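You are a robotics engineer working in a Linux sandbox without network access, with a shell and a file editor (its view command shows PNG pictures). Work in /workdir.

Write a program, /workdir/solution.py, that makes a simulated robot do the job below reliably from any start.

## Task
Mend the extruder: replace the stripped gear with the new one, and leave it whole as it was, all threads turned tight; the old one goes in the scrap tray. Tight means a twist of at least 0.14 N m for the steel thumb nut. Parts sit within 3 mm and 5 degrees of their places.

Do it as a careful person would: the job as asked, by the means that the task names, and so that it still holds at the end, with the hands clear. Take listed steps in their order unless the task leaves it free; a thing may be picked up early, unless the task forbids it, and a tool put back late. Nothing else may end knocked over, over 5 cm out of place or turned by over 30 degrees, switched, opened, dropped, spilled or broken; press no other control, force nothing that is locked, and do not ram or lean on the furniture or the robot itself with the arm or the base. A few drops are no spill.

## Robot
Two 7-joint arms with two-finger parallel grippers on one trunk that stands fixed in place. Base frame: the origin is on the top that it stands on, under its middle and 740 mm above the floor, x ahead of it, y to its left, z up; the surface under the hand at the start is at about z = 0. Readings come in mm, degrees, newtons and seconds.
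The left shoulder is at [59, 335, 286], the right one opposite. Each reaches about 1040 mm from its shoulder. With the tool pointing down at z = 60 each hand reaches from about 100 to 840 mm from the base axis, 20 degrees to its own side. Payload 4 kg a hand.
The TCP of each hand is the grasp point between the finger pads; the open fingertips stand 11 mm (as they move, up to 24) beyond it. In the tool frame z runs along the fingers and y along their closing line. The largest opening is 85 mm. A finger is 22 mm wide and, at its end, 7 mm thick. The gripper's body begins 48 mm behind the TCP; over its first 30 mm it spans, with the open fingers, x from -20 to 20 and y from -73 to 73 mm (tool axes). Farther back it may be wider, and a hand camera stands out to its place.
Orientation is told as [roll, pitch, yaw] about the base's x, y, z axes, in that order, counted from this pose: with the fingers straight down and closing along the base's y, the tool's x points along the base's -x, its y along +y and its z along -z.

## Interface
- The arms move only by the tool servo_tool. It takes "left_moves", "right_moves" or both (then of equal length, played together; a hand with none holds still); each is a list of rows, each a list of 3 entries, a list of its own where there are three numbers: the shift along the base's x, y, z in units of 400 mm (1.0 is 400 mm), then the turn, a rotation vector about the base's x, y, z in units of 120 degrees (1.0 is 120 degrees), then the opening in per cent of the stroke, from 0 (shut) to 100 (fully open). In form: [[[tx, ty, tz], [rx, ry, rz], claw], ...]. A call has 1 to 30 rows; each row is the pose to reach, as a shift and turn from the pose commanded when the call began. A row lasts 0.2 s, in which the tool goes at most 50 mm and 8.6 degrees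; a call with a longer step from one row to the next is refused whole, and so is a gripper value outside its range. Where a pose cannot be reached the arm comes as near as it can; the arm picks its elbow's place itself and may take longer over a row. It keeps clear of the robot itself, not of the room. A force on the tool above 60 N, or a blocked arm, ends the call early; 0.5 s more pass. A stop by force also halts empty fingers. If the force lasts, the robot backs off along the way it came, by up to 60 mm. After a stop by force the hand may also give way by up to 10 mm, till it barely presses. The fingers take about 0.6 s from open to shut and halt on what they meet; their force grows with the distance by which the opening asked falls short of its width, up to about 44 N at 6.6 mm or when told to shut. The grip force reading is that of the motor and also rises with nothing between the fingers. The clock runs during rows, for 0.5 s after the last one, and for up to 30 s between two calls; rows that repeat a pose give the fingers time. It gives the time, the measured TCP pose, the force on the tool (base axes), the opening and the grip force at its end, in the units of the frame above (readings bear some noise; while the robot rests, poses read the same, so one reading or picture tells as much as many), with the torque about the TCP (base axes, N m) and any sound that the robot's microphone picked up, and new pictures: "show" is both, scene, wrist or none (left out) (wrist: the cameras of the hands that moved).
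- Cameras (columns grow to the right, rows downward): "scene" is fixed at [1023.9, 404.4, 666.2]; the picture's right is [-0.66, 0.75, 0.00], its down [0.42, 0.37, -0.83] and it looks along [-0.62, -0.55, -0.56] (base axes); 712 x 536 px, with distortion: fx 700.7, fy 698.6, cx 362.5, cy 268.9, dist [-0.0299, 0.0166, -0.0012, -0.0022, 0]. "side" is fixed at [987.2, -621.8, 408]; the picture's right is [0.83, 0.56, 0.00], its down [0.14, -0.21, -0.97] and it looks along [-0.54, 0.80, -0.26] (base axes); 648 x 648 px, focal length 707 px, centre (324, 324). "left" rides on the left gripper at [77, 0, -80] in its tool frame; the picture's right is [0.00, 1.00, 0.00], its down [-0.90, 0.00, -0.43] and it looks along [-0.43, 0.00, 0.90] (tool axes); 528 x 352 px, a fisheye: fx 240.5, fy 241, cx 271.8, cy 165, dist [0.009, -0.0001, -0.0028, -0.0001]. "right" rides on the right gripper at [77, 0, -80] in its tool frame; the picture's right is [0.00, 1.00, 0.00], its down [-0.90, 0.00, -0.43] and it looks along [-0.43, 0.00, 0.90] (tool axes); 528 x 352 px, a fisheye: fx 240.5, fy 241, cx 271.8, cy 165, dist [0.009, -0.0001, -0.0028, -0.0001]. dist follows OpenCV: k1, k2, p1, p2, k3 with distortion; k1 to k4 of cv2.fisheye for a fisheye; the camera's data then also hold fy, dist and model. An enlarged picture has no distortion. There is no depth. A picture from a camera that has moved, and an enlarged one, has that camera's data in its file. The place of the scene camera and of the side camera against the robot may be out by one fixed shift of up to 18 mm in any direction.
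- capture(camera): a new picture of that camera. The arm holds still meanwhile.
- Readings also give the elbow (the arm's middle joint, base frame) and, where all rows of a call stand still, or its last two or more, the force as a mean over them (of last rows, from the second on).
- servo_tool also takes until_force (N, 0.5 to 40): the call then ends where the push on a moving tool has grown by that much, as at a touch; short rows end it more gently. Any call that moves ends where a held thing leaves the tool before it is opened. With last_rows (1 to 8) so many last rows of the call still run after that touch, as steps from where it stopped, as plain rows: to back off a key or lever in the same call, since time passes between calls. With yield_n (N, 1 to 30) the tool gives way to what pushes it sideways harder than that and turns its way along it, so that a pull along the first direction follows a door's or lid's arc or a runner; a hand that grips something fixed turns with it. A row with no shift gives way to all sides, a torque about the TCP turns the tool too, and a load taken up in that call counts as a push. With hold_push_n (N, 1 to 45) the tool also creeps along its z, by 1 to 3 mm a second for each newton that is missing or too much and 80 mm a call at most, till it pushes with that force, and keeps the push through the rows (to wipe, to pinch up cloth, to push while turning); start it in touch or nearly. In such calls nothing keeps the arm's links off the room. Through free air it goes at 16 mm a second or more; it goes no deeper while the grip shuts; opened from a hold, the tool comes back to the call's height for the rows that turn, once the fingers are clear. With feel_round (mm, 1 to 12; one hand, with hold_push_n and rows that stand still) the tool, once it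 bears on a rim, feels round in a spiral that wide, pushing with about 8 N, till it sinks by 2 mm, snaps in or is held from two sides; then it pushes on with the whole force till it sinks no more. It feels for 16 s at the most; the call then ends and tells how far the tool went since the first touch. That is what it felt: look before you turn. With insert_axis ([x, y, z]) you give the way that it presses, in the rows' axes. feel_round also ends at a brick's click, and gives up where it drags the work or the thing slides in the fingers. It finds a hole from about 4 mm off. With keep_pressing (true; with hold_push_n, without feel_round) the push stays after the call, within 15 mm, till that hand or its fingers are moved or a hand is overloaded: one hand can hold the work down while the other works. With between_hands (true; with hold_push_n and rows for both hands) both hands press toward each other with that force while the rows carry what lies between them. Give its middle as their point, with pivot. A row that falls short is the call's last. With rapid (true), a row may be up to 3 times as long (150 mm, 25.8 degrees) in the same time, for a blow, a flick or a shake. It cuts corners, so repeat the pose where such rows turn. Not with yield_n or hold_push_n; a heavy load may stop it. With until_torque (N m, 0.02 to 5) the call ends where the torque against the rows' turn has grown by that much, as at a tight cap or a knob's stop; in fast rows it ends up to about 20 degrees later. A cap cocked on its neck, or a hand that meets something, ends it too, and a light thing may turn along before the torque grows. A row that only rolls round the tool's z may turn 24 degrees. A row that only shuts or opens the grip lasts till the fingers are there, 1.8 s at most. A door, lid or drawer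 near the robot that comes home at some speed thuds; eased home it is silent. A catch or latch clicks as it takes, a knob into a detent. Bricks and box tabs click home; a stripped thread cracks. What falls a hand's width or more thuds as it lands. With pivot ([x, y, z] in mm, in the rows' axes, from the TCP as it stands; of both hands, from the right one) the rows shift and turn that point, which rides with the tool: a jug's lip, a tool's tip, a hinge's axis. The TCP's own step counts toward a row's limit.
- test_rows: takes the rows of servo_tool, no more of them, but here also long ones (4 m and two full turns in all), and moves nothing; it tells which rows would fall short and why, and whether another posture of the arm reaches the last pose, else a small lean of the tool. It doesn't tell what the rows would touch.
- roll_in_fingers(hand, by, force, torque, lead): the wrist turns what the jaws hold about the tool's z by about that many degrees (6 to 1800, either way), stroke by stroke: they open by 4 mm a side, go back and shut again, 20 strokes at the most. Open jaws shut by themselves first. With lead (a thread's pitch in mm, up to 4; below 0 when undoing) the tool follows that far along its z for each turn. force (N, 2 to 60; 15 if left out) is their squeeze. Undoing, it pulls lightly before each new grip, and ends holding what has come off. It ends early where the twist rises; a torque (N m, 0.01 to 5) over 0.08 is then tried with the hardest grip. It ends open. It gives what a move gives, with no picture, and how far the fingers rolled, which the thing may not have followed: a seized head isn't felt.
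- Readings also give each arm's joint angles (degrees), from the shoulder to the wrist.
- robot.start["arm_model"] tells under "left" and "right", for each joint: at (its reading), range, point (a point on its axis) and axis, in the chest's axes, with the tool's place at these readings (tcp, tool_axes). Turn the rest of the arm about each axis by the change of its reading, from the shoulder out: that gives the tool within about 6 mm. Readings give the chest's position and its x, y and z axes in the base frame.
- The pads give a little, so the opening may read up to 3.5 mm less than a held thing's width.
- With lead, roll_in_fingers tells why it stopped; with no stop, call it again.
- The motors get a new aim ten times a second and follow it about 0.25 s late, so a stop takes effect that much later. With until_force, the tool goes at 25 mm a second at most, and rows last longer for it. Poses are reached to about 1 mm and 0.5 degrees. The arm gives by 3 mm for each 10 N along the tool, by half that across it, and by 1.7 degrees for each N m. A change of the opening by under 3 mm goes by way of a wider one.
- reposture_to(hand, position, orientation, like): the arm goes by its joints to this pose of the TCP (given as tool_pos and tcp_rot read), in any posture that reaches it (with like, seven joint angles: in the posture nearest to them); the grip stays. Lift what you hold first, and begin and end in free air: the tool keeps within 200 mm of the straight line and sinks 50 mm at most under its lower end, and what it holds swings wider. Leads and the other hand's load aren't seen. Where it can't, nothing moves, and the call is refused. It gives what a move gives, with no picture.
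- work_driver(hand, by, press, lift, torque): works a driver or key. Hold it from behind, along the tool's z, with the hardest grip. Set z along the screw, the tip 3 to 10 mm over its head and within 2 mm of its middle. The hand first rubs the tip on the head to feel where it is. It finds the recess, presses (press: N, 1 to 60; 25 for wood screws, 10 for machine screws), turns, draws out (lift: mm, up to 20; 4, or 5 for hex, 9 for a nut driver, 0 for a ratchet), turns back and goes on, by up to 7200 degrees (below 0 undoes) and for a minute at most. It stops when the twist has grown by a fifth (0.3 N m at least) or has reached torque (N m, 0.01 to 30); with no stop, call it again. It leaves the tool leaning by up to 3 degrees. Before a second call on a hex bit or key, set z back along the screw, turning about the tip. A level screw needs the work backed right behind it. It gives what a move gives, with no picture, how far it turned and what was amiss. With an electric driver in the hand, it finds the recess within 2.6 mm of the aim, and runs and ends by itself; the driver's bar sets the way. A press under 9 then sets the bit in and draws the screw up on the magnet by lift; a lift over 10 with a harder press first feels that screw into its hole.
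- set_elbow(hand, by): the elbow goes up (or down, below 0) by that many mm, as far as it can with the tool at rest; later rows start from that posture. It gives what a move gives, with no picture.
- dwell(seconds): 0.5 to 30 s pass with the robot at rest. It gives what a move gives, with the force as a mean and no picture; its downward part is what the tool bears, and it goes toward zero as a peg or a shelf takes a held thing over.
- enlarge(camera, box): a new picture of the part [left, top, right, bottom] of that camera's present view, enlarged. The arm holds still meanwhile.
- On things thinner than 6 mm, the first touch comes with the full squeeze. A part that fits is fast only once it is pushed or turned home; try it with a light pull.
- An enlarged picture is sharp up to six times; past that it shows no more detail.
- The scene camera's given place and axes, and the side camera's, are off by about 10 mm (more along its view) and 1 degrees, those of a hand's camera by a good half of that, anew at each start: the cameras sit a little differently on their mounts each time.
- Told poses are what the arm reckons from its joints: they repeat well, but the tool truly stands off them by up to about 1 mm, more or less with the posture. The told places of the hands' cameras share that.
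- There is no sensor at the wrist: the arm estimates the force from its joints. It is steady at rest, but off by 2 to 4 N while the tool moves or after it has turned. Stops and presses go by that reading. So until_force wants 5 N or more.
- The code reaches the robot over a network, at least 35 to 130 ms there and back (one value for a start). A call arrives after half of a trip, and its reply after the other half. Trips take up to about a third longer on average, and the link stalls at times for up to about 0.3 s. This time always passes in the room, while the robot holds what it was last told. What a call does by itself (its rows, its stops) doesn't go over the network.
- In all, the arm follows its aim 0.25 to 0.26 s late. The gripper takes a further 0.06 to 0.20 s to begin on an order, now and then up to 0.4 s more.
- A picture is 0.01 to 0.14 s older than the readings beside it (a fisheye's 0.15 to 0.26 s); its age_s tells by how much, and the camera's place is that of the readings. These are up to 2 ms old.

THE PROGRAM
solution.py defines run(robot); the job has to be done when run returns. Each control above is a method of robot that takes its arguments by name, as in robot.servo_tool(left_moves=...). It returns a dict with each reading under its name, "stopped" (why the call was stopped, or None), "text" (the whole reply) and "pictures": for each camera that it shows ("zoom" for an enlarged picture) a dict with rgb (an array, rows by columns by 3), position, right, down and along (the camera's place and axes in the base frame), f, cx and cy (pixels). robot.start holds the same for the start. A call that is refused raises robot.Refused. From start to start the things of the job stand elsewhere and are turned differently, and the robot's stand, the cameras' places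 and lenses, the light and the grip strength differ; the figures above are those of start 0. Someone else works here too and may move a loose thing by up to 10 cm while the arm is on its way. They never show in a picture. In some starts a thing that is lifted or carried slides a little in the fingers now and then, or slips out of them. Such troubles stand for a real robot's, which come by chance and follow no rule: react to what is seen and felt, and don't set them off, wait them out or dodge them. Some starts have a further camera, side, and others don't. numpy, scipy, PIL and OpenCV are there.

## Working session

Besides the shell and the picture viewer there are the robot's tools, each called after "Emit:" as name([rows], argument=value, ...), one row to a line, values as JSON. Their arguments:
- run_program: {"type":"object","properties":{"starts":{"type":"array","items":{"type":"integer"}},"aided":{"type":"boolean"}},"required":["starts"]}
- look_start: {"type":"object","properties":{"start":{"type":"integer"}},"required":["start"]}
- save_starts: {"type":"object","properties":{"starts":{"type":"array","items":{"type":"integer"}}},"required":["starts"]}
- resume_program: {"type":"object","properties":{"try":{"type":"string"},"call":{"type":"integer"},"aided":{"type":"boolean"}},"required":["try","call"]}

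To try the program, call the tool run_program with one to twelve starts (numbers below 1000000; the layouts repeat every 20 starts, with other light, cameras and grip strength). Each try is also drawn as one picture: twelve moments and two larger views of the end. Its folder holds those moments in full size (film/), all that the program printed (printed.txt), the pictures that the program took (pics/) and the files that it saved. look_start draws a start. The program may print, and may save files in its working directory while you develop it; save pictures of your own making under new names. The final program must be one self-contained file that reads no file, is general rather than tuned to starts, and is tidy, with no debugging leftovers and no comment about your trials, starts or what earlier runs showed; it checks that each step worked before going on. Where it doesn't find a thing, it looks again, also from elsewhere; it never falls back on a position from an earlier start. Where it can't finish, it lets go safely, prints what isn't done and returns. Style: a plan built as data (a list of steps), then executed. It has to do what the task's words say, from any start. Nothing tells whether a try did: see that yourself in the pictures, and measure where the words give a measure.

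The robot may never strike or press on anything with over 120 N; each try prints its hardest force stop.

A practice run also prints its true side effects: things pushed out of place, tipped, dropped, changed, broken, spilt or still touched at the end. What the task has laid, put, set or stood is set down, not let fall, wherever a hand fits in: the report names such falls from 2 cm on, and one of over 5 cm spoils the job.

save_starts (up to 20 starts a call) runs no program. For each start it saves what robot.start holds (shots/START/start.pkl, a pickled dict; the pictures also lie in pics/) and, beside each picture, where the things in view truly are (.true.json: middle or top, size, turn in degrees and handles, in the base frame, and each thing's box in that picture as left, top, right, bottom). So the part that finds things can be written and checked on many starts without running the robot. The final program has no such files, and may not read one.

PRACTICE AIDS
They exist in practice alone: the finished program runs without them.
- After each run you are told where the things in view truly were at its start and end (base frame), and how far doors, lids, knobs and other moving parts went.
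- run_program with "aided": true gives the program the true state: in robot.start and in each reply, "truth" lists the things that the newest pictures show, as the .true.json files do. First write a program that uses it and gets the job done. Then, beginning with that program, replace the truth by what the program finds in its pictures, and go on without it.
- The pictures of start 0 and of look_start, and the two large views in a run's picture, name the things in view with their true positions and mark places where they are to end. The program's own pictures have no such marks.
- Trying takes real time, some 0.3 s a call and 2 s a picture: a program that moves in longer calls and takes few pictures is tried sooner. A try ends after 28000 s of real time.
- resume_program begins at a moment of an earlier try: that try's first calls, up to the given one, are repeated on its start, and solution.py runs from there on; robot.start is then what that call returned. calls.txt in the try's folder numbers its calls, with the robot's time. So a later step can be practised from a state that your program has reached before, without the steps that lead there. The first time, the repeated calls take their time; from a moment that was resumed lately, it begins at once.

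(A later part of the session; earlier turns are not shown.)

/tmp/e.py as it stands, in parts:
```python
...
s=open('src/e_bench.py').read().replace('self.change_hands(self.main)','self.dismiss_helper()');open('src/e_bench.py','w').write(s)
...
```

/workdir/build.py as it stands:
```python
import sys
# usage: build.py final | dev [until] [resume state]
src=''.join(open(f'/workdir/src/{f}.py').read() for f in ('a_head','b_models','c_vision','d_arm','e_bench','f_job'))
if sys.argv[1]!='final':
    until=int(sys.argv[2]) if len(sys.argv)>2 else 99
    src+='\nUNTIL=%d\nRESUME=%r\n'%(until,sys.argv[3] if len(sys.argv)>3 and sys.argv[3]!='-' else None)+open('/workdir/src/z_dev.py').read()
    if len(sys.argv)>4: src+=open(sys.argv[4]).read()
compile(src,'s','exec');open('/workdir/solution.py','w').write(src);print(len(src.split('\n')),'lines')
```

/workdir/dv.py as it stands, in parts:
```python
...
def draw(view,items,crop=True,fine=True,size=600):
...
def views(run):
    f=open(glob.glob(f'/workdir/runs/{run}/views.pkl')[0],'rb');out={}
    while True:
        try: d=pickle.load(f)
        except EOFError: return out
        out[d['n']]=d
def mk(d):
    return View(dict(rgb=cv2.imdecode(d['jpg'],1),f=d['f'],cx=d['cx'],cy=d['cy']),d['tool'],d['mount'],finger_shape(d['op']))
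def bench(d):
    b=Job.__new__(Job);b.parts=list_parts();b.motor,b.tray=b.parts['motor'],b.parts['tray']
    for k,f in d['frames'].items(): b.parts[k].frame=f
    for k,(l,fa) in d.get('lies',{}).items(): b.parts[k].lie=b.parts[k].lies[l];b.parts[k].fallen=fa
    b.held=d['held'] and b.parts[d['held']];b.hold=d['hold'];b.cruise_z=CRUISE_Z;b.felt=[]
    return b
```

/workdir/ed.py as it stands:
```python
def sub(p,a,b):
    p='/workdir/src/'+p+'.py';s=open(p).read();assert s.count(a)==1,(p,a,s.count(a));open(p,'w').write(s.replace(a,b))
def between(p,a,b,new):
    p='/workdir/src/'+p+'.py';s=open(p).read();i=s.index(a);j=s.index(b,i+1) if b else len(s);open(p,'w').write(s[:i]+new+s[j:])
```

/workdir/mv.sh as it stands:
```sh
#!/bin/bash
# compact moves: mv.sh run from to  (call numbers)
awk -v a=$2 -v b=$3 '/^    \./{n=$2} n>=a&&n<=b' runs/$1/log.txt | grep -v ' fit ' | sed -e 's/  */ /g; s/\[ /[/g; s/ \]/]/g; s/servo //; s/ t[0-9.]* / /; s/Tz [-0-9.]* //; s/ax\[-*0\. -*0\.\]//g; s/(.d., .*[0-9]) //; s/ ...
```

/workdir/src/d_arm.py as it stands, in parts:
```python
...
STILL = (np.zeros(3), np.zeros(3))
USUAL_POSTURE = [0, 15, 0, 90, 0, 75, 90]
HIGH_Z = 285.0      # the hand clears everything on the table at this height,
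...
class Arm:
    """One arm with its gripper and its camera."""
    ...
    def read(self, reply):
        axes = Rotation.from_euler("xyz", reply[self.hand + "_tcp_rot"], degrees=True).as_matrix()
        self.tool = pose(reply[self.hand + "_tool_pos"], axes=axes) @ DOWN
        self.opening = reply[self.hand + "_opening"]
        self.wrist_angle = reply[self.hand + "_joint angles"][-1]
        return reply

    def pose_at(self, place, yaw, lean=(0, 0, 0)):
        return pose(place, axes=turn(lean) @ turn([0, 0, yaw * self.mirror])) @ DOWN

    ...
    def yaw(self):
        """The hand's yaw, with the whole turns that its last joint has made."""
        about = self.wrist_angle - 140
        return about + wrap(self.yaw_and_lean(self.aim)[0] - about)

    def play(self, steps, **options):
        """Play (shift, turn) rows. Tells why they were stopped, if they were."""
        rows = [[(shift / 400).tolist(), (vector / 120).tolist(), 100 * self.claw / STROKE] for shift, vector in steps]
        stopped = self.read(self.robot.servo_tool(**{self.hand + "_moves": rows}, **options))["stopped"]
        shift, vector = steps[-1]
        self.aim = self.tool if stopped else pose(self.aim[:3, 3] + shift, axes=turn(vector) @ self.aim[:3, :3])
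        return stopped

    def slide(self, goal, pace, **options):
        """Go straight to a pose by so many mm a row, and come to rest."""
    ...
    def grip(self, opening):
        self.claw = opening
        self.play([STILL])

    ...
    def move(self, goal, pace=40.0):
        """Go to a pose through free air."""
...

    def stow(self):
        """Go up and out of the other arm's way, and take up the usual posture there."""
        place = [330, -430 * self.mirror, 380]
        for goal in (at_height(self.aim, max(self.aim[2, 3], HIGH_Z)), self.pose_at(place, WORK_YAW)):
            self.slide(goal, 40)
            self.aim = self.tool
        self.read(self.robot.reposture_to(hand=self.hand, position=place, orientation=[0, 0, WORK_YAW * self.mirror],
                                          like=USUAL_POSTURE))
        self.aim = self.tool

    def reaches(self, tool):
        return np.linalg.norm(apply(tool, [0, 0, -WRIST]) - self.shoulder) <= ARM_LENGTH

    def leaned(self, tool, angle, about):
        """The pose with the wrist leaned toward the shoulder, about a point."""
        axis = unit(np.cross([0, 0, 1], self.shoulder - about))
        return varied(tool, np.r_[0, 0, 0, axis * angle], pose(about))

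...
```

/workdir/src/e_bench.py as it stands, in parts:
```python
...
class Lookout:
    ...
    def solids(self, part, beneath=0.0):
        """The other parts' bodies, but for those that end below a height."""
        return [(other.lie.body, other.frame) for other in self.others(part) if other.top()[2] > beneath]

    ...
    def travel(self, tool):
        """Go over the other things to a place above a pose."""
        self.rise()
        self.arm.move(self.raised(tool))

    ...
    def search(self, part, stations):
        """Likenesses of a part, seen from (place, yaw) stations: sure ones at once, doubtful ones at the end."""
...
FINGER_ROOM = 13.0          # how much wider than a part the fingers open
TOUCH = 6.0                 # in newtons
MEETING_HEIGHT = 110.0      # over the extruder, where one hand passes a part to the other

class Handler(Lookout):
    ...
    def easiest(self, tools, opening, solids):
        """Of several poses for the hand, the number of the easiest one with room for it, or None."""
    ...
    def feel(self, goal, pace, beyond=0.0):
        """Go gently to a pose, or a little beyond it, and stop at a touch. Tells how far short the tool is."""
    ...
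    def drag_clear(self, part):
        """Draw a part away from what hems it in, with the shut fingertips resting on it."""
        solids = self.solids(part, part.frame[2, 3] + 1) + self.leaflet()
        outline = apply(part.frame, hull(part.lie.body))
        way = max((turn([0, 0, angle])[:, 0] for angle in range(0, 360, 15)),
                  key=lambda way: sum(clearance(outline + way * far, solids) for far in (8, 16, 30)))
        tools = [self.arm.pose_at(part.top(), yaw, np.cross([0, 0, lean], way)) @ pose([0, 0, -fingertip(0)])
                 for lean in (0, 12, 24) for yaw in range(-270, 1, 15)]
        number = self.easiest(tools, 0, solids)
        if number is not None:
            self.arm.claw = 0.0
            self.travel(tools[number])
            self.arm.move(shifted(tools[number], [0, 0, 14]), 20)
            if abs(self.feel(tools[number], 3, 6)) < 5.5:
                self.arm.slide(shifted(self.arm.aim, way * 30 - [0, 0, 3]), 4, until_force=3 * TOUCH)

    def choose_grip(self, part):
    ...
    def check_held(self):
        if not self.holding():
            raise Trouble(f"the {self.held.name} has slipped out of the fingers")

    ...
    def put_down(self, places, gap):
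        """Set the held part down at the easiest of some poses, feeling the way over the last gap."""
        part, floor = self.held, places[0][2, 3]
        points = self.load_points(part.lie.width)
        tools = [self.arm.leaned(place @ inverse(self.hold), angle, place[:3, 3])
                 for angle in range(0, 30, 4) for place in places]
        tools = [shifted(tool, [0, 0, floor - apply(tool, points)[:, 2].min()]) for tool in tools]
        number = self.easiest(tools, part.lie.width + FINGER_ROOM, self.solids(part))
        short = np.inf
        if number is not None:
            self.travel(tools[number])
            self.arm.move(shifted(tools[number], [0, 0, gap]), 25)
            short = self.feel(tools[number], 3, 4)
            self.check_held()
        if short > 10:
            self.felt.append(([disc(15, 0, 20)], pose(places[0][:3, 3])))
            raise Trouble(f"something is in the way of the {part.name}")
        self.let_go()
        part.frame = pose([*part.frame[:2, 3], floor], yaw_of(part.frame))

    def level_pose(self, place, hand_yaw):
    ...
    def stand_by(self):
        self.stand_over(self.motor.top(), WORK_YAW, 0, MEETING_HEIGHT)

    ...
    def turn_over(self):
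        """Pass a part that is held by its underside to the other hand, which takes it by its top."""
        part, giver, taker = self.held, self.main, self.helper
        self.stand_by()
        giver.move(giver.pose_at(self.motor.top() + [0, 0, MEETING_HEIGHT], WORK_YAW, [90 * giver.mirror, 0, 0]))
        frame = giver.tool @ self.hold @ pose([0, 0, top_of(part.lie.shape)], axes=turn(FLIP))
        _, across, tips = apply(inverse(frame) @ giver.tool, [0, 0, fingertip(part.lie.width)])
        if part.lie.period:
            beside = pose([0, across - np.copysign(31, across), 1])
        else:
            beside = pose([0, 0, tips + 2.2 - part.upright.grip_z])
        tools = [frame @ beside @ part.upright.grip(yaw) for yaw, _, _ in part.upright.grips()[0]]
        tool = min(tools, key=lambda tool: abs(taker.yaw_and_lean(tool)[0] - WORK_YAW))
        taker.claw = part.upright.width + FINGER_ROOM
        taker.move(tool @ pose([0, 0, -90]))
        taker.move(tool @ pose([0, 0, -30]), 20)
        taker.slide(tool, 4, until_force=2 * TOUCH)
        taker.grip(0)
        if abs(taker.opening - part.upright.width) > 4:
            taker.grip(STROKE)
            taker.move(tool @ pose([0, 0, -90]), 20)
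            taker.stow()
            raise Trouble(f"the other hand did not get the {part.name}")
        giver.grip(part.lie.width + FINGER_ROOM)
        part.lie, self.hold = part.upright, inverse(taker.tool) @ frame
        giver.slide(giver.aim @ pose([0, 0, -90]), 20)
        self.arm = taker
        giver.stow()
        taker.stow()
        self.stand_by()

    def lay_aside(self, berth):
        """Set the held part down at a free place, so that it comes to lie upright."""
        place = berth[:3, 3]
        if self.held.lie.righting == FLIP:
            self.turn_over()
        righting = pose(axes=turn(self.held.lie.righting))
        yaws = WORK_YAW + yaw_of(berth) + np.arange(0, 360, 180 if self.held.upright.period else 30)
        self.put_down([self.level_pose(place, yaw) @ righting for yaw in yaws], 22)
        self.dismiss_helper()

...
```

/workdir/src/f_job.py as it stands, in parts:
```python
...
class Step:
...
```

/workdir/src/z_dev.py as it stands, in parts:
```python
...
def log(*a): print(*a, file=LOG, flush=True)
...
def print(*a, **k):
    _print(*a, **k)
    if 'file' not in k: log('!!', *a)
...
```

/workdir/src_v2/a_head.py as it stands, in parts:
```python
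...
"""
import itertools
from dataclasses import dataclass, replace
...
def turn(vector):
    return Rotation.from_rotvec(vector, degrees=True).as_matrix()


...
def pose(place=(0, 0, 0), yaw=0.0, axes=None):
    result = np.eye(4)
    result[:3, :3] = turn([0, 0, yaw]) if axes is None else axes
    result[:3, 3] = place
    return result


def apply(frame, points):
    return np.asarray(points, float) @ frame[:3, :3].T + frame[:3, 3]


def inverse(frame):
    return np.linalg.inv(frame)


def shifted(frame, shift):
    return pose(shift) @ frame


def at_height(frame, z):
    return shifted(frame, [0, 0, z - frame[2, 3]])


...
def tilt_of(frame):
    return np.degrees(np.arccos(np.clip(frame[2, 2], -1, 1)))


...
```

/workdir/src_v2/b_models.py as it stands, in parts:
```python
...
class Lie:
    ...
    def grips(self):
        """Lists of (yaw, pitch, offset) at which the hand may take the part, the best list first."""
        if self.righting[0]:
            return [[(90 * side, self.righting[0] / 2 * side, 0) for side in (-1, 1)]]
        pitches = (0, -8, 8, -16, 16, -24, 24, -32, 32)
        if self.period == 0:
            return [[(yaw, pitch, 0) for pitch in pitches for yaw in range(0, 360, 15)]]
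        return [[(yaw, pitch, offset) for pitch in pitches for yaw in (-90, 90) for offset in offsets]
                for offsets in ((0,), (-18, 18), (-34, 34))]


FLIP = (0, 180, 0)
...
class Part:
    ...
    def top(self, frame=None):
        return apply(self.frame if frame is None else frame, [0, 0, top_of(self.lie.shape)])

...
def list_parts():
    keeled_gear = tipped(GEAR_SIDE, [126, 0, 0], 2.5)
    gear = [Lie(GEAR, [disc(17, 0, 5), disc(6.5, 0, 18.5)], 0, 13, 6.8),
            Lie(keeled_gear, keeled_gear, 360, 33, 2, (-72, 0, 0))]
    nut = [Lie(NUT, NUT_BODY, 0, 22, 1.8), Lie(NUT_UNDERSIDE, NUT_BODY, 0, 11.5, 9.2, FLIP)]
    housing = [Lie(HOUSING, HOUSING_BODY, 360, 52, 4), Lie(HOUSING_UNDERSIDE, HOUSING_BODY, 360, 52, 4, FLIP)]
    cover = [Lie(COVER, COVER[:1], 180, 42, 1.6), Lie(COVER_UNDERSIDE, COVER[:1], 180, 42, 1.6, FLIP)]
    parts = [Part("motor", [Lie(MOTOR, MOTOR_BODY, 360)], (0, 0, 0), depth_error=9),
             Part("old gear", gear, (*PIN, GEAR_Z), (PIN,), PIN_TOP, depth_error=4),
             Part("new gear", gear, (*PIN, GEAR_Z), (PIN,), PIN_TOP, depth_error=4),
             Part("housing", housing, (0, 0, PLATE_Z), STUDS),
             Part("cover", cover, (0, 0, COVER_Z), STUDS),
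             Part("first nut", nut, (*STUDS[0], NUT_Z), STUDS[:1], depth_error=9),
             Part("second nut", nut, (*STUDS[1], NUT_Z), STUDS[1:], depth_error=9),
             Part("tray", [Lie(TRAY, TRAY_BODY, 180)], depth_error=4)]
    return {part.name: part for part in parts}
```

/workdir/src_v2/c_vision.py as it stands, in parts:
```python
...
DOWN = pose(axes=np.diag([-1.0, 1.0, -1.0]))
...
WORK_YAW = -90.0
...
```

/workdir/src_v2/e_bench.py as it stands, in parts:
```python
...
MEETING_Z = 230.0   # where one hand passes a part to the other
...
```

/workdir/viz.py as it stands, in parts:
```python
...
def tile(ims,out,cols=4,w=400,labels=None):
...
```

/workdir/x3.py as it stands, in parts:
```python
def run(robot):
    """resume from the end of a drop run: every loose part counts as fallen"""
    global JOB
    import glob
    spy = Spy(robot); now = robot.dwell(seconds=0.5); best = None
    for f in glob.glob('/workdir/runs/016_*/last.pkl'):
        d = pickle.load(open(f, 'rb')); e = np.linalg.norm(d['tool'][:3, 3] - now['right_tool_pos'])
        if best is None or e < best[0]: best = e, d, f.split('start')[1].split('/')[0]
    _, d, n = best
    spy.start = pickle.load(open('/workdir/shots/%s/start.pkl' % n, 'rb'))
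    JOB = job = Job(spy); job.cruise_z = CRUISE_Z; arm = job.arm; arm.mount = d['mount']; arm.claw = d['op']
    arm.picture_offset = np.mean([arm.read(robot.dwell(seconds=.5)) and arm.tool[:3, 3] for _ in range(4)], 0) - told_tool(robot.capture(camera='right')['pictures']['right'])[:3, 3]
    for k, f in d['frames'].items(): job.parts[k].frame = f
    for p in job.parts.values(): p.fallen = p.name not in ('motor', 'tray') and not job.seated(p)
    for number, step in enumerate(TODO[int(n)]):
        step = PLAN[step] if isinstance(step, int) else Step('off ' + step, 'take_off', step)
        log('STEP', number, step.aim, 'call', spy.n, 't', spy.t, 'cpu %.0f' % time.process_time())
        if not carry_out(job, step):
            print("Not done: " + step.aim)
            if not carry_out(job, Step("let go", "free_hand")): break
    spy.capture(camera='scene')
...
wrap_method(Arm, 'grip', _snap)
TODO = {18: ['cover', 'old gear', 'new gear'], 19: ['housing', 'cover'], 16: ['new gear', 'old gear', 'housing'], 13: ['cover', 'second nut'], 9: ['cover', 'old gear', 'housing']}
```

```bash
cd /workdir && sed -n '186,206p' runs/022_start16/log.txt | sed 's/  */ /g; s/ j \[[^]]*\]//' | cut -c1-170; cat > /tmp/v.py <<'EOF'
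from dv import *
import re
W=views('022_start16');L=open('runs/022_start16/log.txt').read().split('\n')
ims=[];lab=[]
for a,b in ((180,186),(187,192),(192,196),(260,266),(330,336)):
    m=[re.search(r'fit (\d+) old gear r\d+ \[([^\]]*)\] y([-\d.]+).* s([\d.]+) L1',l) for l in L[a:b]];m=max([x for x in m if x],key=lambda x:float(x[4]))
    bb=bench(W[int(m[1])]);ims.append(draw(mk(W[int(m[1])]),[(bb.parts['old gear'].lies[1].shape,pose(np.array(m[2].split(),float),float(m[3])))],crop=False,size=400));lab.append(m[1]+' '+m[4])
viz.tile(ims,'pics/a.png',3,400,lab)
EOF
PYTHONPATH=. python /tmp/v.py
```

```text
 MEASURE old gear True L1 [514. -35.87 9. ] y-105.0 ax[0. 0.] [([508.0, -36.0, 20.0], -68.0, 126, [-5.0, 44.0])]
 . 52 servo t627.3 [567. -44.7 134.7] [ -0.2 -0.1 165. ] F [ 2.1 -0.6 -2.3] Tz -0.02 op 46.3 0.1 ('d', [0.0, -0.0, 0.0], -185) 
 . 53 servo t629.4 [481.8 -27.3 136.9] [ 0. 35.8 165. ] F [ 1.1 1.5 -1.8] Tz -0.19 op 46.3 0.1 ('d', [-85.7, 18.0, 2.4], 0) 
 . 54 servo t631.1 [481.3 -27.3 63.3] [ 0. 35.8 165. ] F [ 1. 0.5 -1.4] Tz -0.05 op 46.3 0.1 ('d', [0.0, 0.0, -73.6], 0) 
 fit 55 old gear r3 [514.01 -36.09 9. ] y-101.0 ax[0. 0.] s0.51 L1 0.2s
 . 56 servo t634.3 [500.8 -33.7 36.5] [ 0.1 36.1 169.1] F [-0.3 2.4 0.3] Tz -0.21 op 46.3 0.1 ('d', [18.9, -6.2, -27.0], 4) {'until_force': 6.0} 
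 FEEL short 0.04
 . 57 servo t635.8 [500.8 -33.6 36.5] [ 0.1 36.1 169.1] F [0.4 2.4 0.5] Tz -0.22 op 32.5 42.8 ('d', [0.0, 0.0, 0.0], 0) 
 fit 58 old gear r2 [514.2 -36.52 9. ] y-98.0 ax[0. 0.] s0.61 L1 0.2s
 PICK old gear False [ 5.29 0.09 -30.08] y93.9 ax[-33.7 0.1] [([508.0, -36.0, 20.0], -69.0, 126, [-5.0, 44.0])]
 . 59 servo t638.3 [500.5 -33.3 139. ] [ 0.1 36.1 169.1] F [ 1.7 -0.1 -0.3] Tz -0.12 op 32.5 43.0 ('d', [0.0, 0.0, 103.2], 0) 
 . 60 servo t639.9 [500.8 -33. 139.5] [ 33.9 12.8 -119.3] F [-0.2 1.5 0.1] Tz -0.23 op 32.5 43.1 ('d', [-0.0, 0.0, 0.0], 55) 
 . 61 servo t641.7 [499.2 -47.3 146.1] [ 17.3 -10.8 -124.8] F [0.9 1.7 1.4] Tz -0.16 op 32.5 42.6 ('d', [-1.4, -13.6, 6.9], -5) 
 . 62 servo t643.5 [499.3 -47.4 64.9] [ 17.3 -10.7 -124.8] F [ 0.9 0.6 -1. ] Tz -0.07 op 32.5 42.8 ('d', [-0.0, 0.1, -81.0], 0) 
 . 63 servo t646.0 [499.3 -46.2 43.6] [ 17.3 -10.7 -124.8] F [-1.3 0.3 1.4] Tz -0.02 op 32.5 42.4 ('d', [-0.1, 0.2, -25.9], 0) {'until_force': 6.0} stopped in row 9 (righ
 FEEL short 0.44
 . 64 servo t647.2 [499.2 -46.2 43.5] [ 17.3 -10.7 -124.8] F [-1.5 0.5 1.2] Tz 0.0 op 46.3 0.0 ('d', [0.0, 0.0, 0.0], 0) 
 . 65 servo t648.8 [495.1 -37.8 71.2] [ 17.4 -10.7 -124.8] F [-0.6 -0.3 -1.9] Tz 0.01 op 46.3 0.1 ('d', [-4.2, 9.2, 27.5], 0) 
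 . 66 servo t650.5 [494.7 -37.8 137. ] [ 17.3 -10.5 -124.8] F [-0.1 1.2 0.9] Tz -0.03 op 46.3 0.1 ('d', [0.0, 0.0, 66.0], 0) 
 . 67 servo t652.5 [500.5 -95.2 209.7] [ 0.3 0.1 -90. ] F [-1.1 0.9 0.5] Tz 0.03 op 46.3 0.0 ('d', [5.8, -57.7, 72.0], 33) 
 fit 68 old gear r2 [558.09 -40.47 9. ] y-0.3 ax[0. 0.] s0.74 L0 0.2sTraceback (most recent call last):
  File "/tmp/v.py", line 1, in <module>
    from dv import *
  File "/workdir/dv.py", line 1, in <module>
    import pickle,time,viz,glob
  File "/workdir/viz.py", line 1, in <module>
    import numpy as np, cv2
ModuleNotFoundError: No module named 'cv2'
```

View /workdir/pics/a.png

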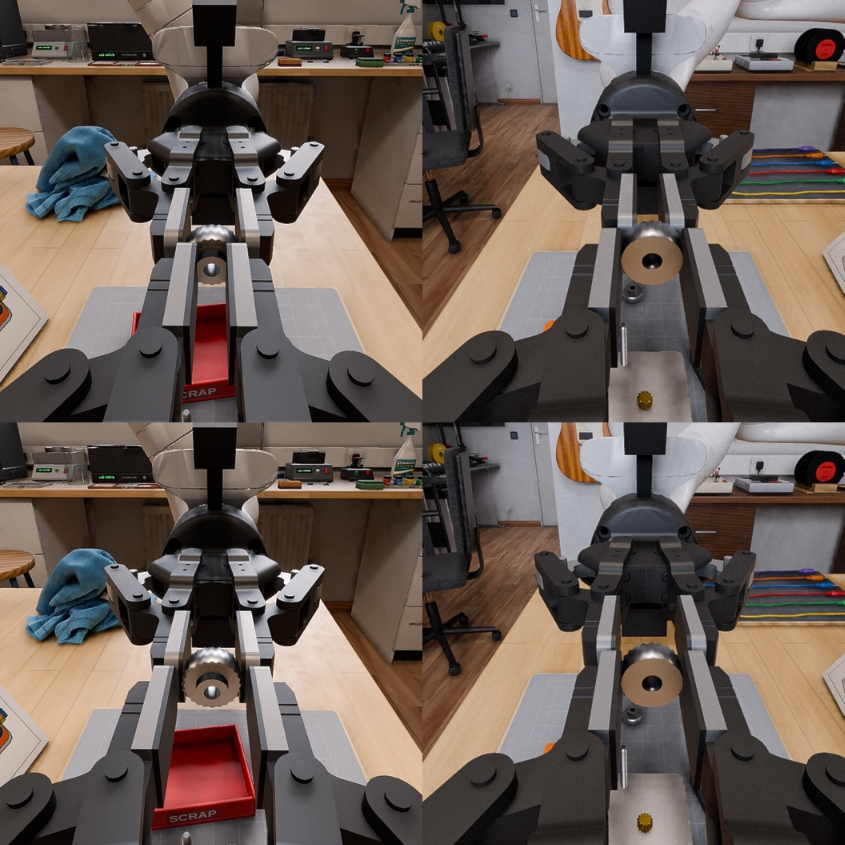

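```bash
cd /workdir && cat > e.py <<'EOF'
from ed import *
between('d_arm','    def stow','    def reaches','''    def withdraw(self, place):
        """Go up and over to a high place, and take up the usual posture there if the arm is far from it."""
        for goal in (at_height(self.aim, max(self.aim[2, 3], HIGH_Z)), self.pose_at(place, WORK_YAW)):
            self.slide(goal, 40)
            self.aim = self.tool
        twisted = self.claw > 0 and np.abs(self.joints[:5:2]).max() > 60
        if twisted or tilt_of(self.tool @ DOWN) > 5:
            with contextlib.suppress(self.robot.Refused):
                self.read(self.robot.reposture_to(hand=self.hand, position=goal[:3, 3].tolist(), like=USUAL_POSTURE,
                                                  orientation=[0, 0, WORK_YAW * self.mirror]))
            self.aim = self.tool

    def stow(self):
        self.withdraw([330, -430 * self.mirror, 380])

''')
sub('d_arm','self.wrist_angle = reply[self.hand + "_joint angles"][-1]','self.joints = reply[self.hand + "_joint angles"]')
sub('d_arm','self.wrist_angle - 140','self.joints[-1] - 140')
sub('a_head','import itertools','import contextlib\nimport itertools')
sub('e_bench','''        taker.stow()
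        self.stand_by()''','''        taker.withdraw(self.motor.frame[:3, 3] + [-100, -190 * taker.mirror, HIGH_Z])''')
between('e_bench','        tools = [self.arm.leaned(place @ inverse(self.hold)','        if short > 10','''        short = np.inf
        for angle in range(0, 30, 4):
            tools = [self.arm.leaned(place @ inverse(self.hold), angle, place[:3, 3]) for place in places]
            tools = [shifted(tool, [0, 0, floor - apply(tool, points)[:, 2].min()]) for tool in tools]
            number = self.easiest(tools, part.lie.width + FINGER_ROOM, self.solids(part))
            if number is not None:
                self.travel(tools[number])
                self.arm.move(shifted(tools[number], [0, 0, gap]), 25)
                short = self.feel(tools[number], 3, 4)
                self.check_held()
                break
''')
sub('e_bench','        righting = pose(axes=turn(self.held.lie.righting))\n','        righting = pose(axes=turn(self.held.lie.righting)) if tilt_of(DOWN @ self.hold) > 25 else pose()\n')
sub('b_models','(-72, 0, 0)','(-76, 0, 0)')
sub('b_models','''            return [[(90 * side, self.righting[0] / 2 * side, 0) for side in (-1, 1)]]''','''            return [[(90 * side, pitch * side, 0) for side in (-1, 1)] for pitch in (self.righting[0] / 2, 0, -18, 18)]''')
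EOF
python e.py; python build.py dev 99 - x3.py
```

```text
1552 lines
```

Emit:
resume_program(try="016_start16", call=301, aided=true)

```text
start 16: the program ran to its end; ended at 732 s after 107 calls; force stops 0; side effects: extruder housing is still touched; extruder gear worn was dropped, not set down; picture: runs/023_start16/film.png
truly, at the start (base frame, mm): new gear middle [540.0, -25.0, 18.0], turned 93.0 degrees; gear housing middle [540.0, -151.0, 66.0], turned 90.0 degrees; housing cover middle [540.0, -150.0, 81.0], turned 90.0 degrees; steel thumb nut middle [554.0, -189.0, 92.0], turned 90.0 degrees; steel thumb nut middle [526.0, -111.0, 92.0], turned 90.0 degrees; scrap tray top [435.0, -146.0, 13.0], turned -76.0 degrees; extruder leaflet middle [266.0, -169.0, 133.0], turned 92.0 degrees; extruder motor middle [540.0, -150.0, 53.0], turned 90.0 degrees; scrap tray middle [435.0, -146.0, 20.0], turned -76.0 degrees; extruder project board middle [540.0, -150.0, 25.0], turned 90.0 degrees; yellow patch plug middle [438.0, -528.0, 14.0], turned 90.0 degrees; yellow patch lead middle [305.0, -528.0, 12.0]; blue t-shirt middle [323.0, 323.0, 34.0], its own corners (two of the hem, then the upper outer ends) [[323.0, 392.0, 2.0], [323.0, 336.0, 1.0], [230.0, 295.0, 1.0], [405.0, 382.0, 5.0]], the middle of its top edge [318.0, 232.0, 2.0], 21% lying open
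truly, at the end (base frame, mm): new gear middle [560.0, -41.0, 18.0], turned 10.0 degrees; gear housing middle [540.0, -127.0, 199.0], turned 90.0 degrees; housing cover middle [492.0, -193.0, 30.0], turned 94.0 degrees; steel thumb nut middle [560.0, -221.0, 16.0], turned 135.0 degrees; steel thumb nut middle [368.0, 10.0, 7.0], turned 73.0 degrees; stripped gear middle [502.0, -99.0, 20.0], turned -2.0 degrees; scrap tray top [435.0, -146.0, 13.0], turned -76.0 degrees; extruder motor middle [540.0, -150.0, 53.0], turned 90.0 degrees; extruder project board middle [540.0, -150.0, 25.0], turned 90.0 degrees; scrap tray middle [435.0, -146.0, 20.0], turned -76.0 degrees; extruder leaflet middle [266.0, -169.0, 133.0], turned 92.0 degrees; yellow patch plug middle [438.0, -528.0, 14.0], turned 90.0 degrees; blue t-shirt middle [323.0, 323.0, 34.0], its own corners (two of the hem, then the upper outer ends) [[323.0, 392.0, 2.0], [323.0, 336.0, 1.0], [230.0, 295.0, 1.0], [405.0, 382.0, 5.0]], the middle of its top edge [318.0, 232.0, 2.0], 21% lying open
off old gear: a move was cut short (stopped in row 1 (right hand): the held thing left the tool; the commanded pose is now the measured one)
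off old gear: there was no room to take the old gear
Not done: off old gear
off housing: a move was cut short (stopped in row 16 (left hand): the arm was blocked; the commanded pose is now the measured one)
off housing: a move was cut short (stopped in row 2 (left hand): the arm was blocked (forearm on something outside); the commanded pose is now the measured one)
Not done: off housing
let go: a move was cut short (stopped in row 2 (left hand): the arm was blocked (forearm on something outside); the commanded pose is now the measured one)
let go: a move was cut short (stopped in row 2 (left hand): the arm was blocked (forearm on something outside); the commanded pose is now the measured one)
```

Emit:
resume_program(try="016_start9", call=316, aided=true)

```text
start 9: the program ran to its end; ended at 692 s after 95 calls; force stops 0; side effects: none; picture: runs/024_start9/film.png
truly, at the start (base frame, mm): new gear middle [532.0, -142.0, 18.0], turned -136.0 degrees; gear housing middle [540.0, -1.0, 66.0], turned 90.0 degrees; housing cover middle [540.0, 0.0, 81.0], turned 90.0 degrees; steel thumb nut middle [554.0, -39.0, 92.0], turned 90.0 degrees; steel thumb nut middle [526.0, 39.0, 92.0], turned 90.0 degrees; scrap tray top [442.0, -29.0, 13.0], turned -174.0 degrees; yellow patch plug middle [438.0, -378.0, 14.0], turned 90.0 degrees; extruder motor middle [540.0, 0.0, 53.0], turned 90.0 degrees; extruder leaflet middle [256.0, 17.0, 133.0], turned 92.0 degrees; scrap tray middle [442.0, -29.0, 20.0], turned -174.0 degrees; extruder project board middle [540.0, 0.0, 25.0], turned 90.0 degrees; yellow patch lead middle [305.0, -378.0, 12.0]; patch lead board middle [305.0, -478.0, 5.0], turned 90.0 degrees; blue t-shirt middle [323.0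, 473.0, 34.0], its own corners (two of the hem, then the upper outer ends) [[324.0, 542.0, 2.0], [323.0, 486.0, 1.0], [230.0, 445.0, 1.0], [405.0, 532.0, 5.0]], the middle of its top edge [318.0, 382.0, 2.0], 21% lying open; yellow patch plug middle [172.0, -378.0, 14.0], turned 90.0 degrees
truly, at the end (base frame, mm): new gear middle [394.0, -162.0, 16.0], turned -114.0 degrees; gear housing middle [375.0, 73.0, 17.0], turned 90.0 degrees; housing cover middle [470.0, 90.0, 14.0], turned -90.0 degrees; steel thumb nut middle [634.0, 12.0, 16.0], turned -58.0 degrees; steel thumb nut middle [523.0, 263.0, 11.0], turned -97.0 degrees; stripped gear middle [582.0, 80.0, 18.0], turned -55.0 degrees; scrap tray top [442.0, -29.0, 13.0], turned -174.0 degrees; extruder leaflet middle [256.0, 17.0, 133.0], turned 92.0 degrees; scrap tray middle [442.0, -29.0, 20.0], turned -174.0 degrees; extruder motor middle [540.0, 0.0, 53.0], turned 91.0 degrees; extruder project board middle [540.0, 0.0, 25.0], turned 90.0 degrees; blue t-shirt middle [323.0, 473.0, 34.0], its own corners (two of the hem, then the upper outer ends) [[324.0, 542.0, 2.0], [323.0, 486.0, 1.0], [230.0, 445.0, 1.0], [405.0, 532.0, 5.0]], the middle of its top edge [318.0, 382.0, 2.0], 21% lying open; yellow patch plug middle [438.0, -378.0, 14.0], turned 90.0 degrees; yellow patch lead middle [305.0, -378.0, 12.0]
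off housing: there was no room to take the housing
off housing: there was no room to take the housing
Not done: off housing
```

Emit:
resume_program(try="016_start13", call=214, aided=true)

```text
start 13: the program ran to its end; ended at 549 s after 96 calls; force stops 0; side effects: none; picture: runs/025_start13/film.png
truly, at the start (base frame, mm): new gear middle [670.0, -131.0, 9.0], turned 46.0 degrees; gear housing middle [490.0, -51.0, 66.0], turned 90.0 degrees; housing cover middle [490.0, -50.0, 81.0], turned 90.0 degrees; steel thumb nut middle [504.0, -89.0, 92.0], turned 90.0 degrees; steel thumb nut middle [476.0, -11.0, 92.0], turned 90.0 degrees; scrap tray top [415.0, 115.0, 13.0], turned 90.0 degrees; extruder motor middle [490.0, -50.0, 53.0], turned 90.0 degrees; yellow patch plug middle [388.0, -428.0, 14.0], turned 90.0 degrees; extruder leaflet middle [194.0, -25.0, 133.0], turned 87.0 degrees; scrap tray middle [415.0, 115.0, 20.0], turned 90.0 degrees; extruder project board middle [490.0, -50.0, 25.0], turned 90.0 degrees; yellow patch lead middle [255.0, -428.0, 12.0]; patch lead board middle [255.0, -528.0, 5.0], turned 90.0 degrees
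truly, at the end (base frame, mm): new gear middle [670.0, -131.0, 9.0], turned 46.0 degrees; gear housing middle [482.0, -55.0, 66.0], turned 91.0 degrees; housing cover middle [543.0, -15.0, 18.0], turned 111.0 degrees; steel thumb nut middle [557.0, -168.0, 16.0], turned -174.0 degrees; steel thumb nut middle [511.0, -18.0, 16.0], turned 136.0 degrees; stripped gear middle [482.0, -41.0, 66.0], turned 91.0 degrees; scrap tray top [407.0, 112.0, 13.0], turned 90.0 degrees; extruder motor middle [482.0, -53.0, 53.0], turned 91.0 degrees; extruder project board middle [482.0, -53.0, 25.0], turned 90.0 degrees; scrap tray middle [407.0, 112.0, 20.0], turned 90.0 degrees; blue t-shirt middle [273.0, 423.0, 34.0], its own corners (two of the hem, then the upper outer ends) [[274.0, 492.0, 2.0], [273.0, 436.0, 1.0], [180.0, 395.0, 1.0], [355.0, 482.0, 5.0]], the middle of its top edge [268.0, 332.0, 2.0], 21% lying open; extruder leaflet middle [194.0, -25.0, 133.0], turned 87.0 degrees; yellow patch plug middle [388.0, -428.0, 14.0], turned 90.0 degrees; yellow patch lead middle [255.0, -428.0, 12.0]
off cover: the fingers did not get the cover
off cover: there was no room to take the cover
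Not done: off cover
```

```bash
cd /workdir && F=1 ./mv.sh 023_start16 50 62 | cut -c1-150;  J=1 ./mv.sh 023_start16 86 89 | cut -c1-130; echo;  grep  "MEAS\|!!\|PICK\|FEEL" runs/025_start13/log.txt runs/024_start9/log.txt -h | sed 's/  */ /g' | cut -c1-150
```

```text
 . 50 [566.2 -45.6 134.1] [0. 0.1 -10.1] F [0.7 -1.9 -1.6] op 26.5 0.0 
 MEASURE old gear True L1 [513.25 -37.38 9.] y-99.6  [([507.0, -36.0, 20.0], -70.0, 126, [-5.0, 44.0])]
 . 52 [566.7 -43.9 134.4] [0. -0.2 170.3] F [2. -1.1 -0.7] op 46.3 0.1 
 . 53 [478.7 -31.6 136.4] [0. 37.8 170.6] F [1.2 1. -0.2] op 46.3 0.0 
 . 54 [479.4 -31.5 62.3] [0.1 37.8 170.6] F [2.3 -0.1 -0.6] op 46.3 0.0 
 . 56 [499.3 -34.2 35.8] [0.1 37.8 170.5] F [-0.1 0.1 -0.4] op 46.3 0.0 {'uf': 6.0} 
 FEEL short -0.14
 . 57 [499.2 -34. 36.] [0.1 37.8 170.5] F [0.7 1.1 0.4] op 32.5 43.1 
 PICK old gear False [5.25 -0. -30.14] y90.3 ax[-35.1 0.1] [([507.0, -36.0, 20.0], -70.0, 126, [-5.0, 44.0])]
 . 59 [498.8 -34.4 139.4] [0. 37.9 170.6] F [0.1 -0.7 -0.6] op 32.5 42.9 
 . 60 [499.7 -34.2 138.7] [37.4 -6. -91.6] F [-1.8 0.5 -0.1] op 0.0 34.1 ['heard: thud']
 . 61 [499.2 -33.7 138.5] [37.6 -5.8 -91.6] F [-2.1 -0.2 -0.5] op 0.0 34.3 stopped in row 1 (right hand): the held thing left the tool; the commanded 
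!! off old gear: a move was cut short (stopped in row 1 (right hand): the held thing left the tool; the commanded pose is now the measured one)
 . 62 [517.9 -76.7 209.1] [0.2 -0.1 -89.8] F [0.1 -0.1 -0.2] op 0.0 34.2 
 . 87 [635.9 -124.2 140.2] [-0.3 23.9 -74.9] op 52.0 42.3 j [-15 66 -64 61 33 74 73] 
 . 88 [540.3 -151.2 203.] [0.2 0.1 -90.1] op 52.0 42.8 j [-8 43 -54 81 35 74 42] 
 . 89 [540.8 -150.7 203.1] [-131.8 90. 138.1] op 52.0 42.7 j [-53 103 -89 93 13 49 90] 

 MEASURE cover True L1 [517.88 -16.26 6.31] y13.5 ax[0. 0.] [([529.0, 1.0, 39.0], 104.0, 72, [18.0, 61.0])]
 FEEL short 0.42
!! off cover: the fingers did not get the cover
 MEASURE cover True L1 [542.18 -15.15 13.93] y21.2 ax[11.4 4.2] [([543.0, -14.0, 18.0], 111.0, 167, [9.0, 27.0])]
 FEEL short 2.36
!! off cover: there was no room to take the cover
!! Not done: off cover
 MEASURE second nut True L0 [545.34 -56.18 9. ] y0.1 ax[0. 0.] [([557.0, -168.0, 16.0], -174.0, 180, [9.0, 22.0]), ([511.0, -18.0, 16.0], 136.0, 180, 
 MEASURE cover True L1 [620.8 -32.15 15.93] y179.8 ax[ 0.1 -8.5] [([621.0, -33.0, 20.0], 90.0, 171, [9.0, 32.0])]
 FEEL short 0.41
 PICK cover False [-14.35 -0.03 -36.63] y90.0 ax[-23.4 -0. ] [([621.0, -33.0, 21.0], 90.0, 172, [9.0, 32.0])]
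 FEEL short 1.15
 MEASURE cover True L0 [469.81 90.69 9. ] y179.4 ax[0. 0.] [([470.0, 90.0, 14.0], -90.0, 0, [9.0, 18.0])]
 MEASURE old gear True L0 [409.89 30.58 17.37] y2.6 ax[28.5 -0.5] [([415.0, 30.0, 25.0], -120.0, 30, [6.0, 45.0])]
 FEEL short 0.16
 PICK old gear False [ 5.82 -0.14 -35.19] y-168.4 ax[-30.7 1.1] [([415.0, 30.0, 25.0], -120.0, 30, [6.0, 45.0])]
 FEEL short 1.19
 MEASURE old gear True L0 [581.17 81.75 9. ] y71.7 ax[0. 0.] [([582.0, 80.0, 18.0], -55.0, 0, [9.0, 28.0])]
 MEASURE housing True L0 [379.66 78.32 5.88] y-2.6 ax[-7.1 -9.9] [([375.0, 73.0, 17.0], 90.0, 15, [0.0, 35.0])]
!! off housing: there was no room to take the housing
 MEASURE housing True L0 [379.62 78.67 6.61] y-2.5 ax[ -6.6 -10.6] [([375.0, 73.0, 17.0], 90.0, 15, [0.0, 35.0])]
!! off housing: there was no room to take the housing
!! Not done: off housing
```

```bash
cd /workdir && grep -B3 -A2 "FEEL" runs/025_start13/log.txt | grep -v fit | sed -e 's/  */ /g; s/\[ /[/g; s/ \]/]/g; s/servo //; s/Tz [-0-9.]* //; s/ j \[[^]]*\]//' | cut -c1-170; python - <<'EOF'
import cv2
a=cv2.imread('runs/023_start16/film.png');print(a.shape)
import glob
fs=[sorted(glob.glob('runs/%s/film/*.png'%r))[-1] for r in ('023_start16','025_start13')]
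cv2.imwrite('pics/a.png',cv2.hconcat([cv2.imread(f) for f in fs]))
EOF
```

```text
 . 64 t512.7 [505.9 35.3 43.9] [0.1 -32. -76.4] F [-1.3 0.2 0.9] op 55.6 0.1 ('d', [0.3, -0.3, -92.7], 0) 
 . 66 t514.7 [505.2 25.5 33.1] [0.2 -32. -76.4] F [0.3 -1.2 -1.] op 55.6 0.1 ('d', [-0.6, -10.2, -11.2], 0) {'until_force': 6.0} 
 FEEL short 0.42
 . 67 t516.0 [508.2 25. 35.8] [0.2 -32.3 -76.6] F [4.8 -0.6 2.4] op 8.8 43.7 ('d', [0.0, 0.0, 0.0], 0) 
 . 68 t517.6 [508.2 25. 35.8] [0.1 -32.3 -76.5] F [0.8 -0.9 -1.1] op 55.6 0.1 ('d', [0.0, 0.0, 0.0], 0) 
--
 . 78 t533.7 [543.4 -14. 60.4] [0. -0.1 -165.] F [0.3 -1.9 -0.6] op 0.0 34.8 ('d', [-0.0, -0.1, -73.3], 0) 
 . 79 t535.4 [544.6 -14.4 49.3] [0. -0.1 -165.] F [-0.8 0.9 1.8] op 0.0 34.6 ('d', [0.3, -0.3, -19.8], 0) {'until_force': 6.0} stopped in row 6 (right hand): the force on
 . 80 t536.6 [544.6 -14.7 49.3] [0. -0.1 -165.] F [0.6 -1.6 0.7] op 0.0 34.6 ('d', [-0.5, -0.2, -8.4], 0) {'until_force': 6.0} stopped in row 3 (right hand): the force on
 FEEL short 2.36
 . 81 t539.2 [572.8 -6.7 46.1] [0. -0.1 -165.] F [-0.3 0.7 -1.] op 0.0 34.9 ('d', [29.0, 7.8, -3.0], 0) {'until_force': 18.0} 
!! off cover: there was no room to take the cover
(1000, 1280, 3)
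```

View /workdir/pics/a.png

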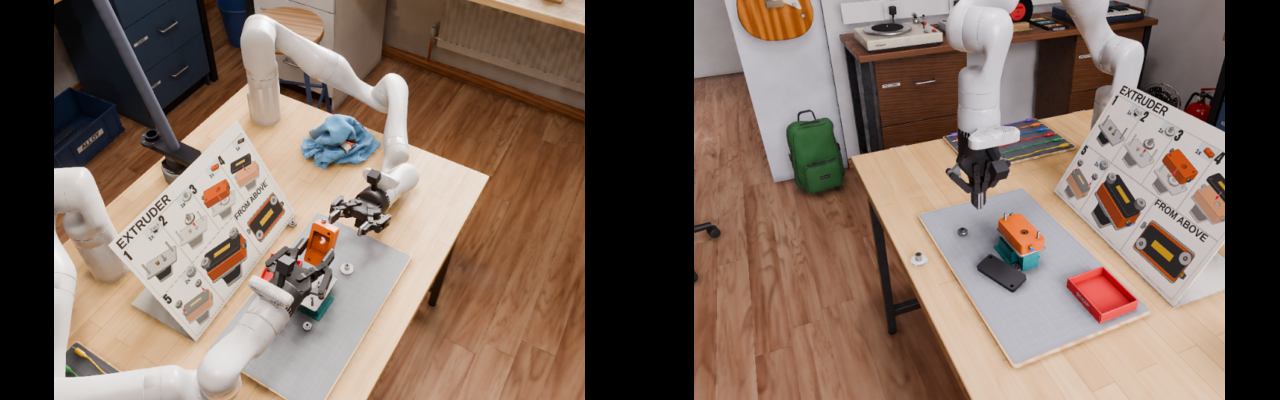

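```bash
cd /workdir && cat > e.py <<'EOF'
from ed import *
sub('e_bench','''                self.arm.slide(shifted(self.arm.aim, way * 30 - [0, 0, 3]), 4, until_force=3 * TOUCH)
''','''                self.arm.play([STILL] * 5 + [(way * far, STILL[1]) for far in range(2, 42, 2)], hold_push_n=TOUCH)
                self.arm.strive(shifted(self.arm.aim, [0, 0, 30]))
''')
sub('e_bench','for far in (8, 16, 30)','for far in (10, 20, 40)')
sub('d_arm','''        for goal in (at_height(self.aim, max(self.aim[2, 3], HIGH_Z)), self.pose_at(place, WORK_YAW)):
            self.slide(goal, 40)
            self.aim = self.tool
''','''        goal = self.pose_at(place, WORK_YAW)
        self.strive(at_height(self.aim, max(self.aim[2, 3], HIGH_Z)))
        self.strive(goal)
''')
sub('d_arm','    def withdraw','''    def strive(self, goal):
        """Go through free air as near to a pose as the arm gets."""
        self.slide(goal, 40)
        self.aim = self.tool

    def withdraw''')
sub('e_bench','MEETING_HEIGHT = 110.0      # over the extruder, where one hand passes a part to the other','MEETING_Z = 330.0           # where one hand passes a part to the other')
sub('e_bench','WORK_YAW, 0, MEETING_HEIGHT)','WORK_YAW, 0, 110)')
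sub('e_bench','''        giver.move(giver.pose_at(self.motor.top() + [0, 0, MEETING_HEIGHT], WORK_YAW, [90 * giver.mirror, 0, 0]))
''','''        lean = 90 + np.degrees(np.arcsin(self.hold[0, 2])) / 2
        giver.move(giver.pose_at([*self.motor.frame[:2, 3], MEETING_Z], WORK_YAW, [lean * giver.mirror, 0, 0]))
''')
EOF
python e.py; python - <<'EOF'
from dv import *
a=Arm.__new__(Arm);a.mirror=1
p=list_parts()['cover'];l=p.lies[1]
for pitch in (24,-24):
  hold=inverse(l.grip(90,pitch,0))
  for sgn in (1,-1):
    lean=90+sgn*np.degrees(np.arcsin(hold[0,2]))/2
    g=a.pose_at([0,0,0],-90,[lean,0,0]);fr=g@hold@pose([0,0,9],axes=turn(FLIP))
    print(pitch,sgn,'giver z',g[:3,2],'taker z',(fr@p.upright.grip(90))[:3,2])
EOF
```

```text
24 1 giver z [0.   0.98 0.21] taker z [ 0.   -0.98  0.21]
24 -1 giver z [ 0.    0.98 -0.21] taker z [ 0.   -0.81  0.59]
-24 1 giver z [ 0.    0.98 -0.21] taker z [ 0.   -0.98 -0.21]
-24 -1 giver z [0.   0.98 0.21] taker z [ 0.   -0.81 -0.59]
```

```bash
cd /workdir && python - <<'EOF'
s=open('x3.py').read()
s=s.replace("Step('off ' + step, 'take_off', step)","Step(step, *(step.split(':') if ':' in step else ('take_off', step)))")
s=s[:s.index('TODO = {')]+"""TODO = {18: ['find:cover', 'drag_clear:cover', 'find:cover', 'find:housing', 'drag_clear:housing', 'find:housing'], 19: ['housing', 'cover'], 16: ['new gear', 'old gear', 'housing', 'first nut'], 13: ['cover', 'second nut'], 9: ['cover', 'old gear', 'housing']}
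ATTEMPTS = 5
"""
open('x3.py','w').write(s)
EOF
python build.py dev 99 - x3.py
```

```text
1560 lines
```

Emit:
resume_program(try="016_start16", call=301, aided=true)

```text
start 16: the program ran to its end; ended at 813 s after 165 calls; force stops 0; side effects: extruder gear worn was dropped, not set down; picture: runs/026_start16/film.png
truly, at the start (base frame, mm): new gear middle [540.0, -25.0, 18.0], turned 93.0 degrees; gear housing middle [540.0, -151.0, 66.0], turned 90.0 degrees; housing cover middle [540.0, -150.0, 81.0], turned 90.0 degrees; steel thumb nut middle [554.0, -189.0, 92.0], turned 90.0 degrees; steel thumb nut middle [526.0, -111.0, 92.0], turned 90.0 degrees; scrap tray top [435.0, -146.0, 13.0], turned -76.0 degrees; extruder leaflet middle [266.0, -169.0, 133.0], turned 92.0 degrees; extruder motor middle [540.0, -150.0, 53.0], turned 90.0 degrees; scrap tray middle [435.0, -146.0, 20.0], turned -76.0 degrees; extruder project board middle [540.0, -150.0, 25.0], turned 90.0 degrees; yellow patch plug middle [438.0, -528.0, 14.0], turned 90.0 degrees; yellow patch lead middle [305.0, -528.0, 12.0]; blue t-shirt middle [323.0, 323.0, 34.0], its own corners (two of the hem, then the upper outer ends) [[323.0, 392.0, 2.0], [323.0, 336.0, 1.0], [230.0, 295.0, 1.0], [405.0, 382.0, 5.0]], the middle of its top edge [318.0, 232.0, 2.0], 21% lying open
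truly, at the end (base frame, mm): new gear middle [560.0, -41.0, 18.0], turned 26.0 degrees; gear housing middle [641.0, -40.0, 20.0], turned -90.0 degrees; housing cover middle [492.0, -193.0, 30.0], turned 94.0 degrees; steel thumb nut middle [540.0, 9.0, 16.0], turned -135.0 degrees; steel thumb nut middle [368.0, 10.0, 7.0], turned 73.0 degrees; stripped gear middle [489.0, -41.0, 18.0], turned -17.0 degrees; scrap tray top [435.0, -146.0, 13.0], turned -76.0 degrees; extruder motor middle [540.0, -150.0, 53.0], turned 90.0 degrees; extruder project board middle [540.0, -150.0, 25.0], turned 90.0 degrees; scrap tray middle [435.0, -146.0, 20.0], turned -76.0 degrees; extruder leaflet middle [266.0, -169.0, 133.0], turned 92.0 degrees; blue t-shirt middle [323.0, 323.0, 34.0], its own corners (two of the hem, then the upper outer ends) [[323.0, 392.0, 2.0], [323.0, 336.0, 1.0], [230.0, 295.0, 1.0], [405.0, 382.0, 5.0]], the middle of its top edge [318.0, 232.0, 2.0], 21% lying open
```

Emit:
resume_program(try="016_start13", call=214, aided=true)

```text
start 13: the program ran to its end; ended at 930 s after 332 calls; force stops 0; side effects: none; picture: runs/027_start13/film.png
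truly, at the start (base frame, mm): new gear middle [670.0, -131.0, 9.0], turned 46.0 degrees; gear housing middle [490.0, -51.0, 66.0], turned 90.0 degrees; housing cover middle [490.0, -50.0, 81.0], turned 90.0 degrees; steel thumb nut middle [504.0, -89.0, 92.0], turned 90.0 degrees; steel thumb nut middle [476.0, -11.0, 92.0], turned 90.0 degrees; scrap tray top [415.0, 115.0, 13.0], turned 90.0 degrees; extruder motor middle [490.0, -50.0, 53.0], turned 90.0 degrees; yellow patch plug middle [388.0, -428.0, 14.0], turned 90.0 degrees; extruder leaflet middle [194.0, -25.0, 133.0], turned 87.0 degrees; scrap tray middle [415.0, 115.0, 20.0], turned 90.0 degrees; extruder project board middle [490.0, -50.0, 25.0], turned 90.0 degrees; yellow patch lead middle [255.0, -428.0, 12.0]; patch lead board middle [255.0, -528.0, 5.0], turned 90.0 degrees
truly, at the end (base frame, mm): new gear middle [670.0, -131.0, 9.0], turned 46.0 degrees; gear housing middle [481.0, -56.0, 66.0], turned 90.0 degrees; housing cover middle [565.0, -6.0, 30.0], turned 115.0 degrees; steel thumb nut middle [556.0, -170.0, 16.0], turned -174.0 degrees; steel thumb nut middle [510.0, -19.0, 16.0], turned 165.0 degrees; stripped gear middle [482.0, -43.0, 66.0], turned 90.0 degrees; scrap tray top [406.0, 110.0, 13.0], turned 90.0 degrees; extruder motor middle [482.0, -54.0, 53.0], turned 90.0 degrees; scrap tray middle [406.0, 110.0, 20.0], turned 90.0 degrees; extruder project board middle [482.0, -55.0, 25.0], turned 90.0 degrees; extruder leaflet middle [194.0, -25.0, 133.0], turned 87.0 degrees; blue t-shirt middle [273.0, 423.0, 34.0], its own corners (two of the hem, then the upper outer ends) [[274.0, 492.0, 2.0], [273.0, 436.0, 1.0], [180.0, 395.0, 1.0], [355.0, 482.0, 5.0]], the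 middle of its top edge [268.0, 332.0, 2.0], 21% lying open; blue arcade button middle [369.0, 29.0, -280.0], turned 90.0 degrees
cover: there was no room to take the cover
cover: the fingers did not get the cover
cover: there was no room to take the cover
cover: there was no room to take the cover
cover: the cover is no longer where it was
Not done: cover
second nut: there was no room to take the second nut
second nut: there was no room to take the second nut
second nut: there was no room to take the second nut
second nut: there was no room to take the second nut
second nut: there was no room to take the second nut
Not done: second nut
```

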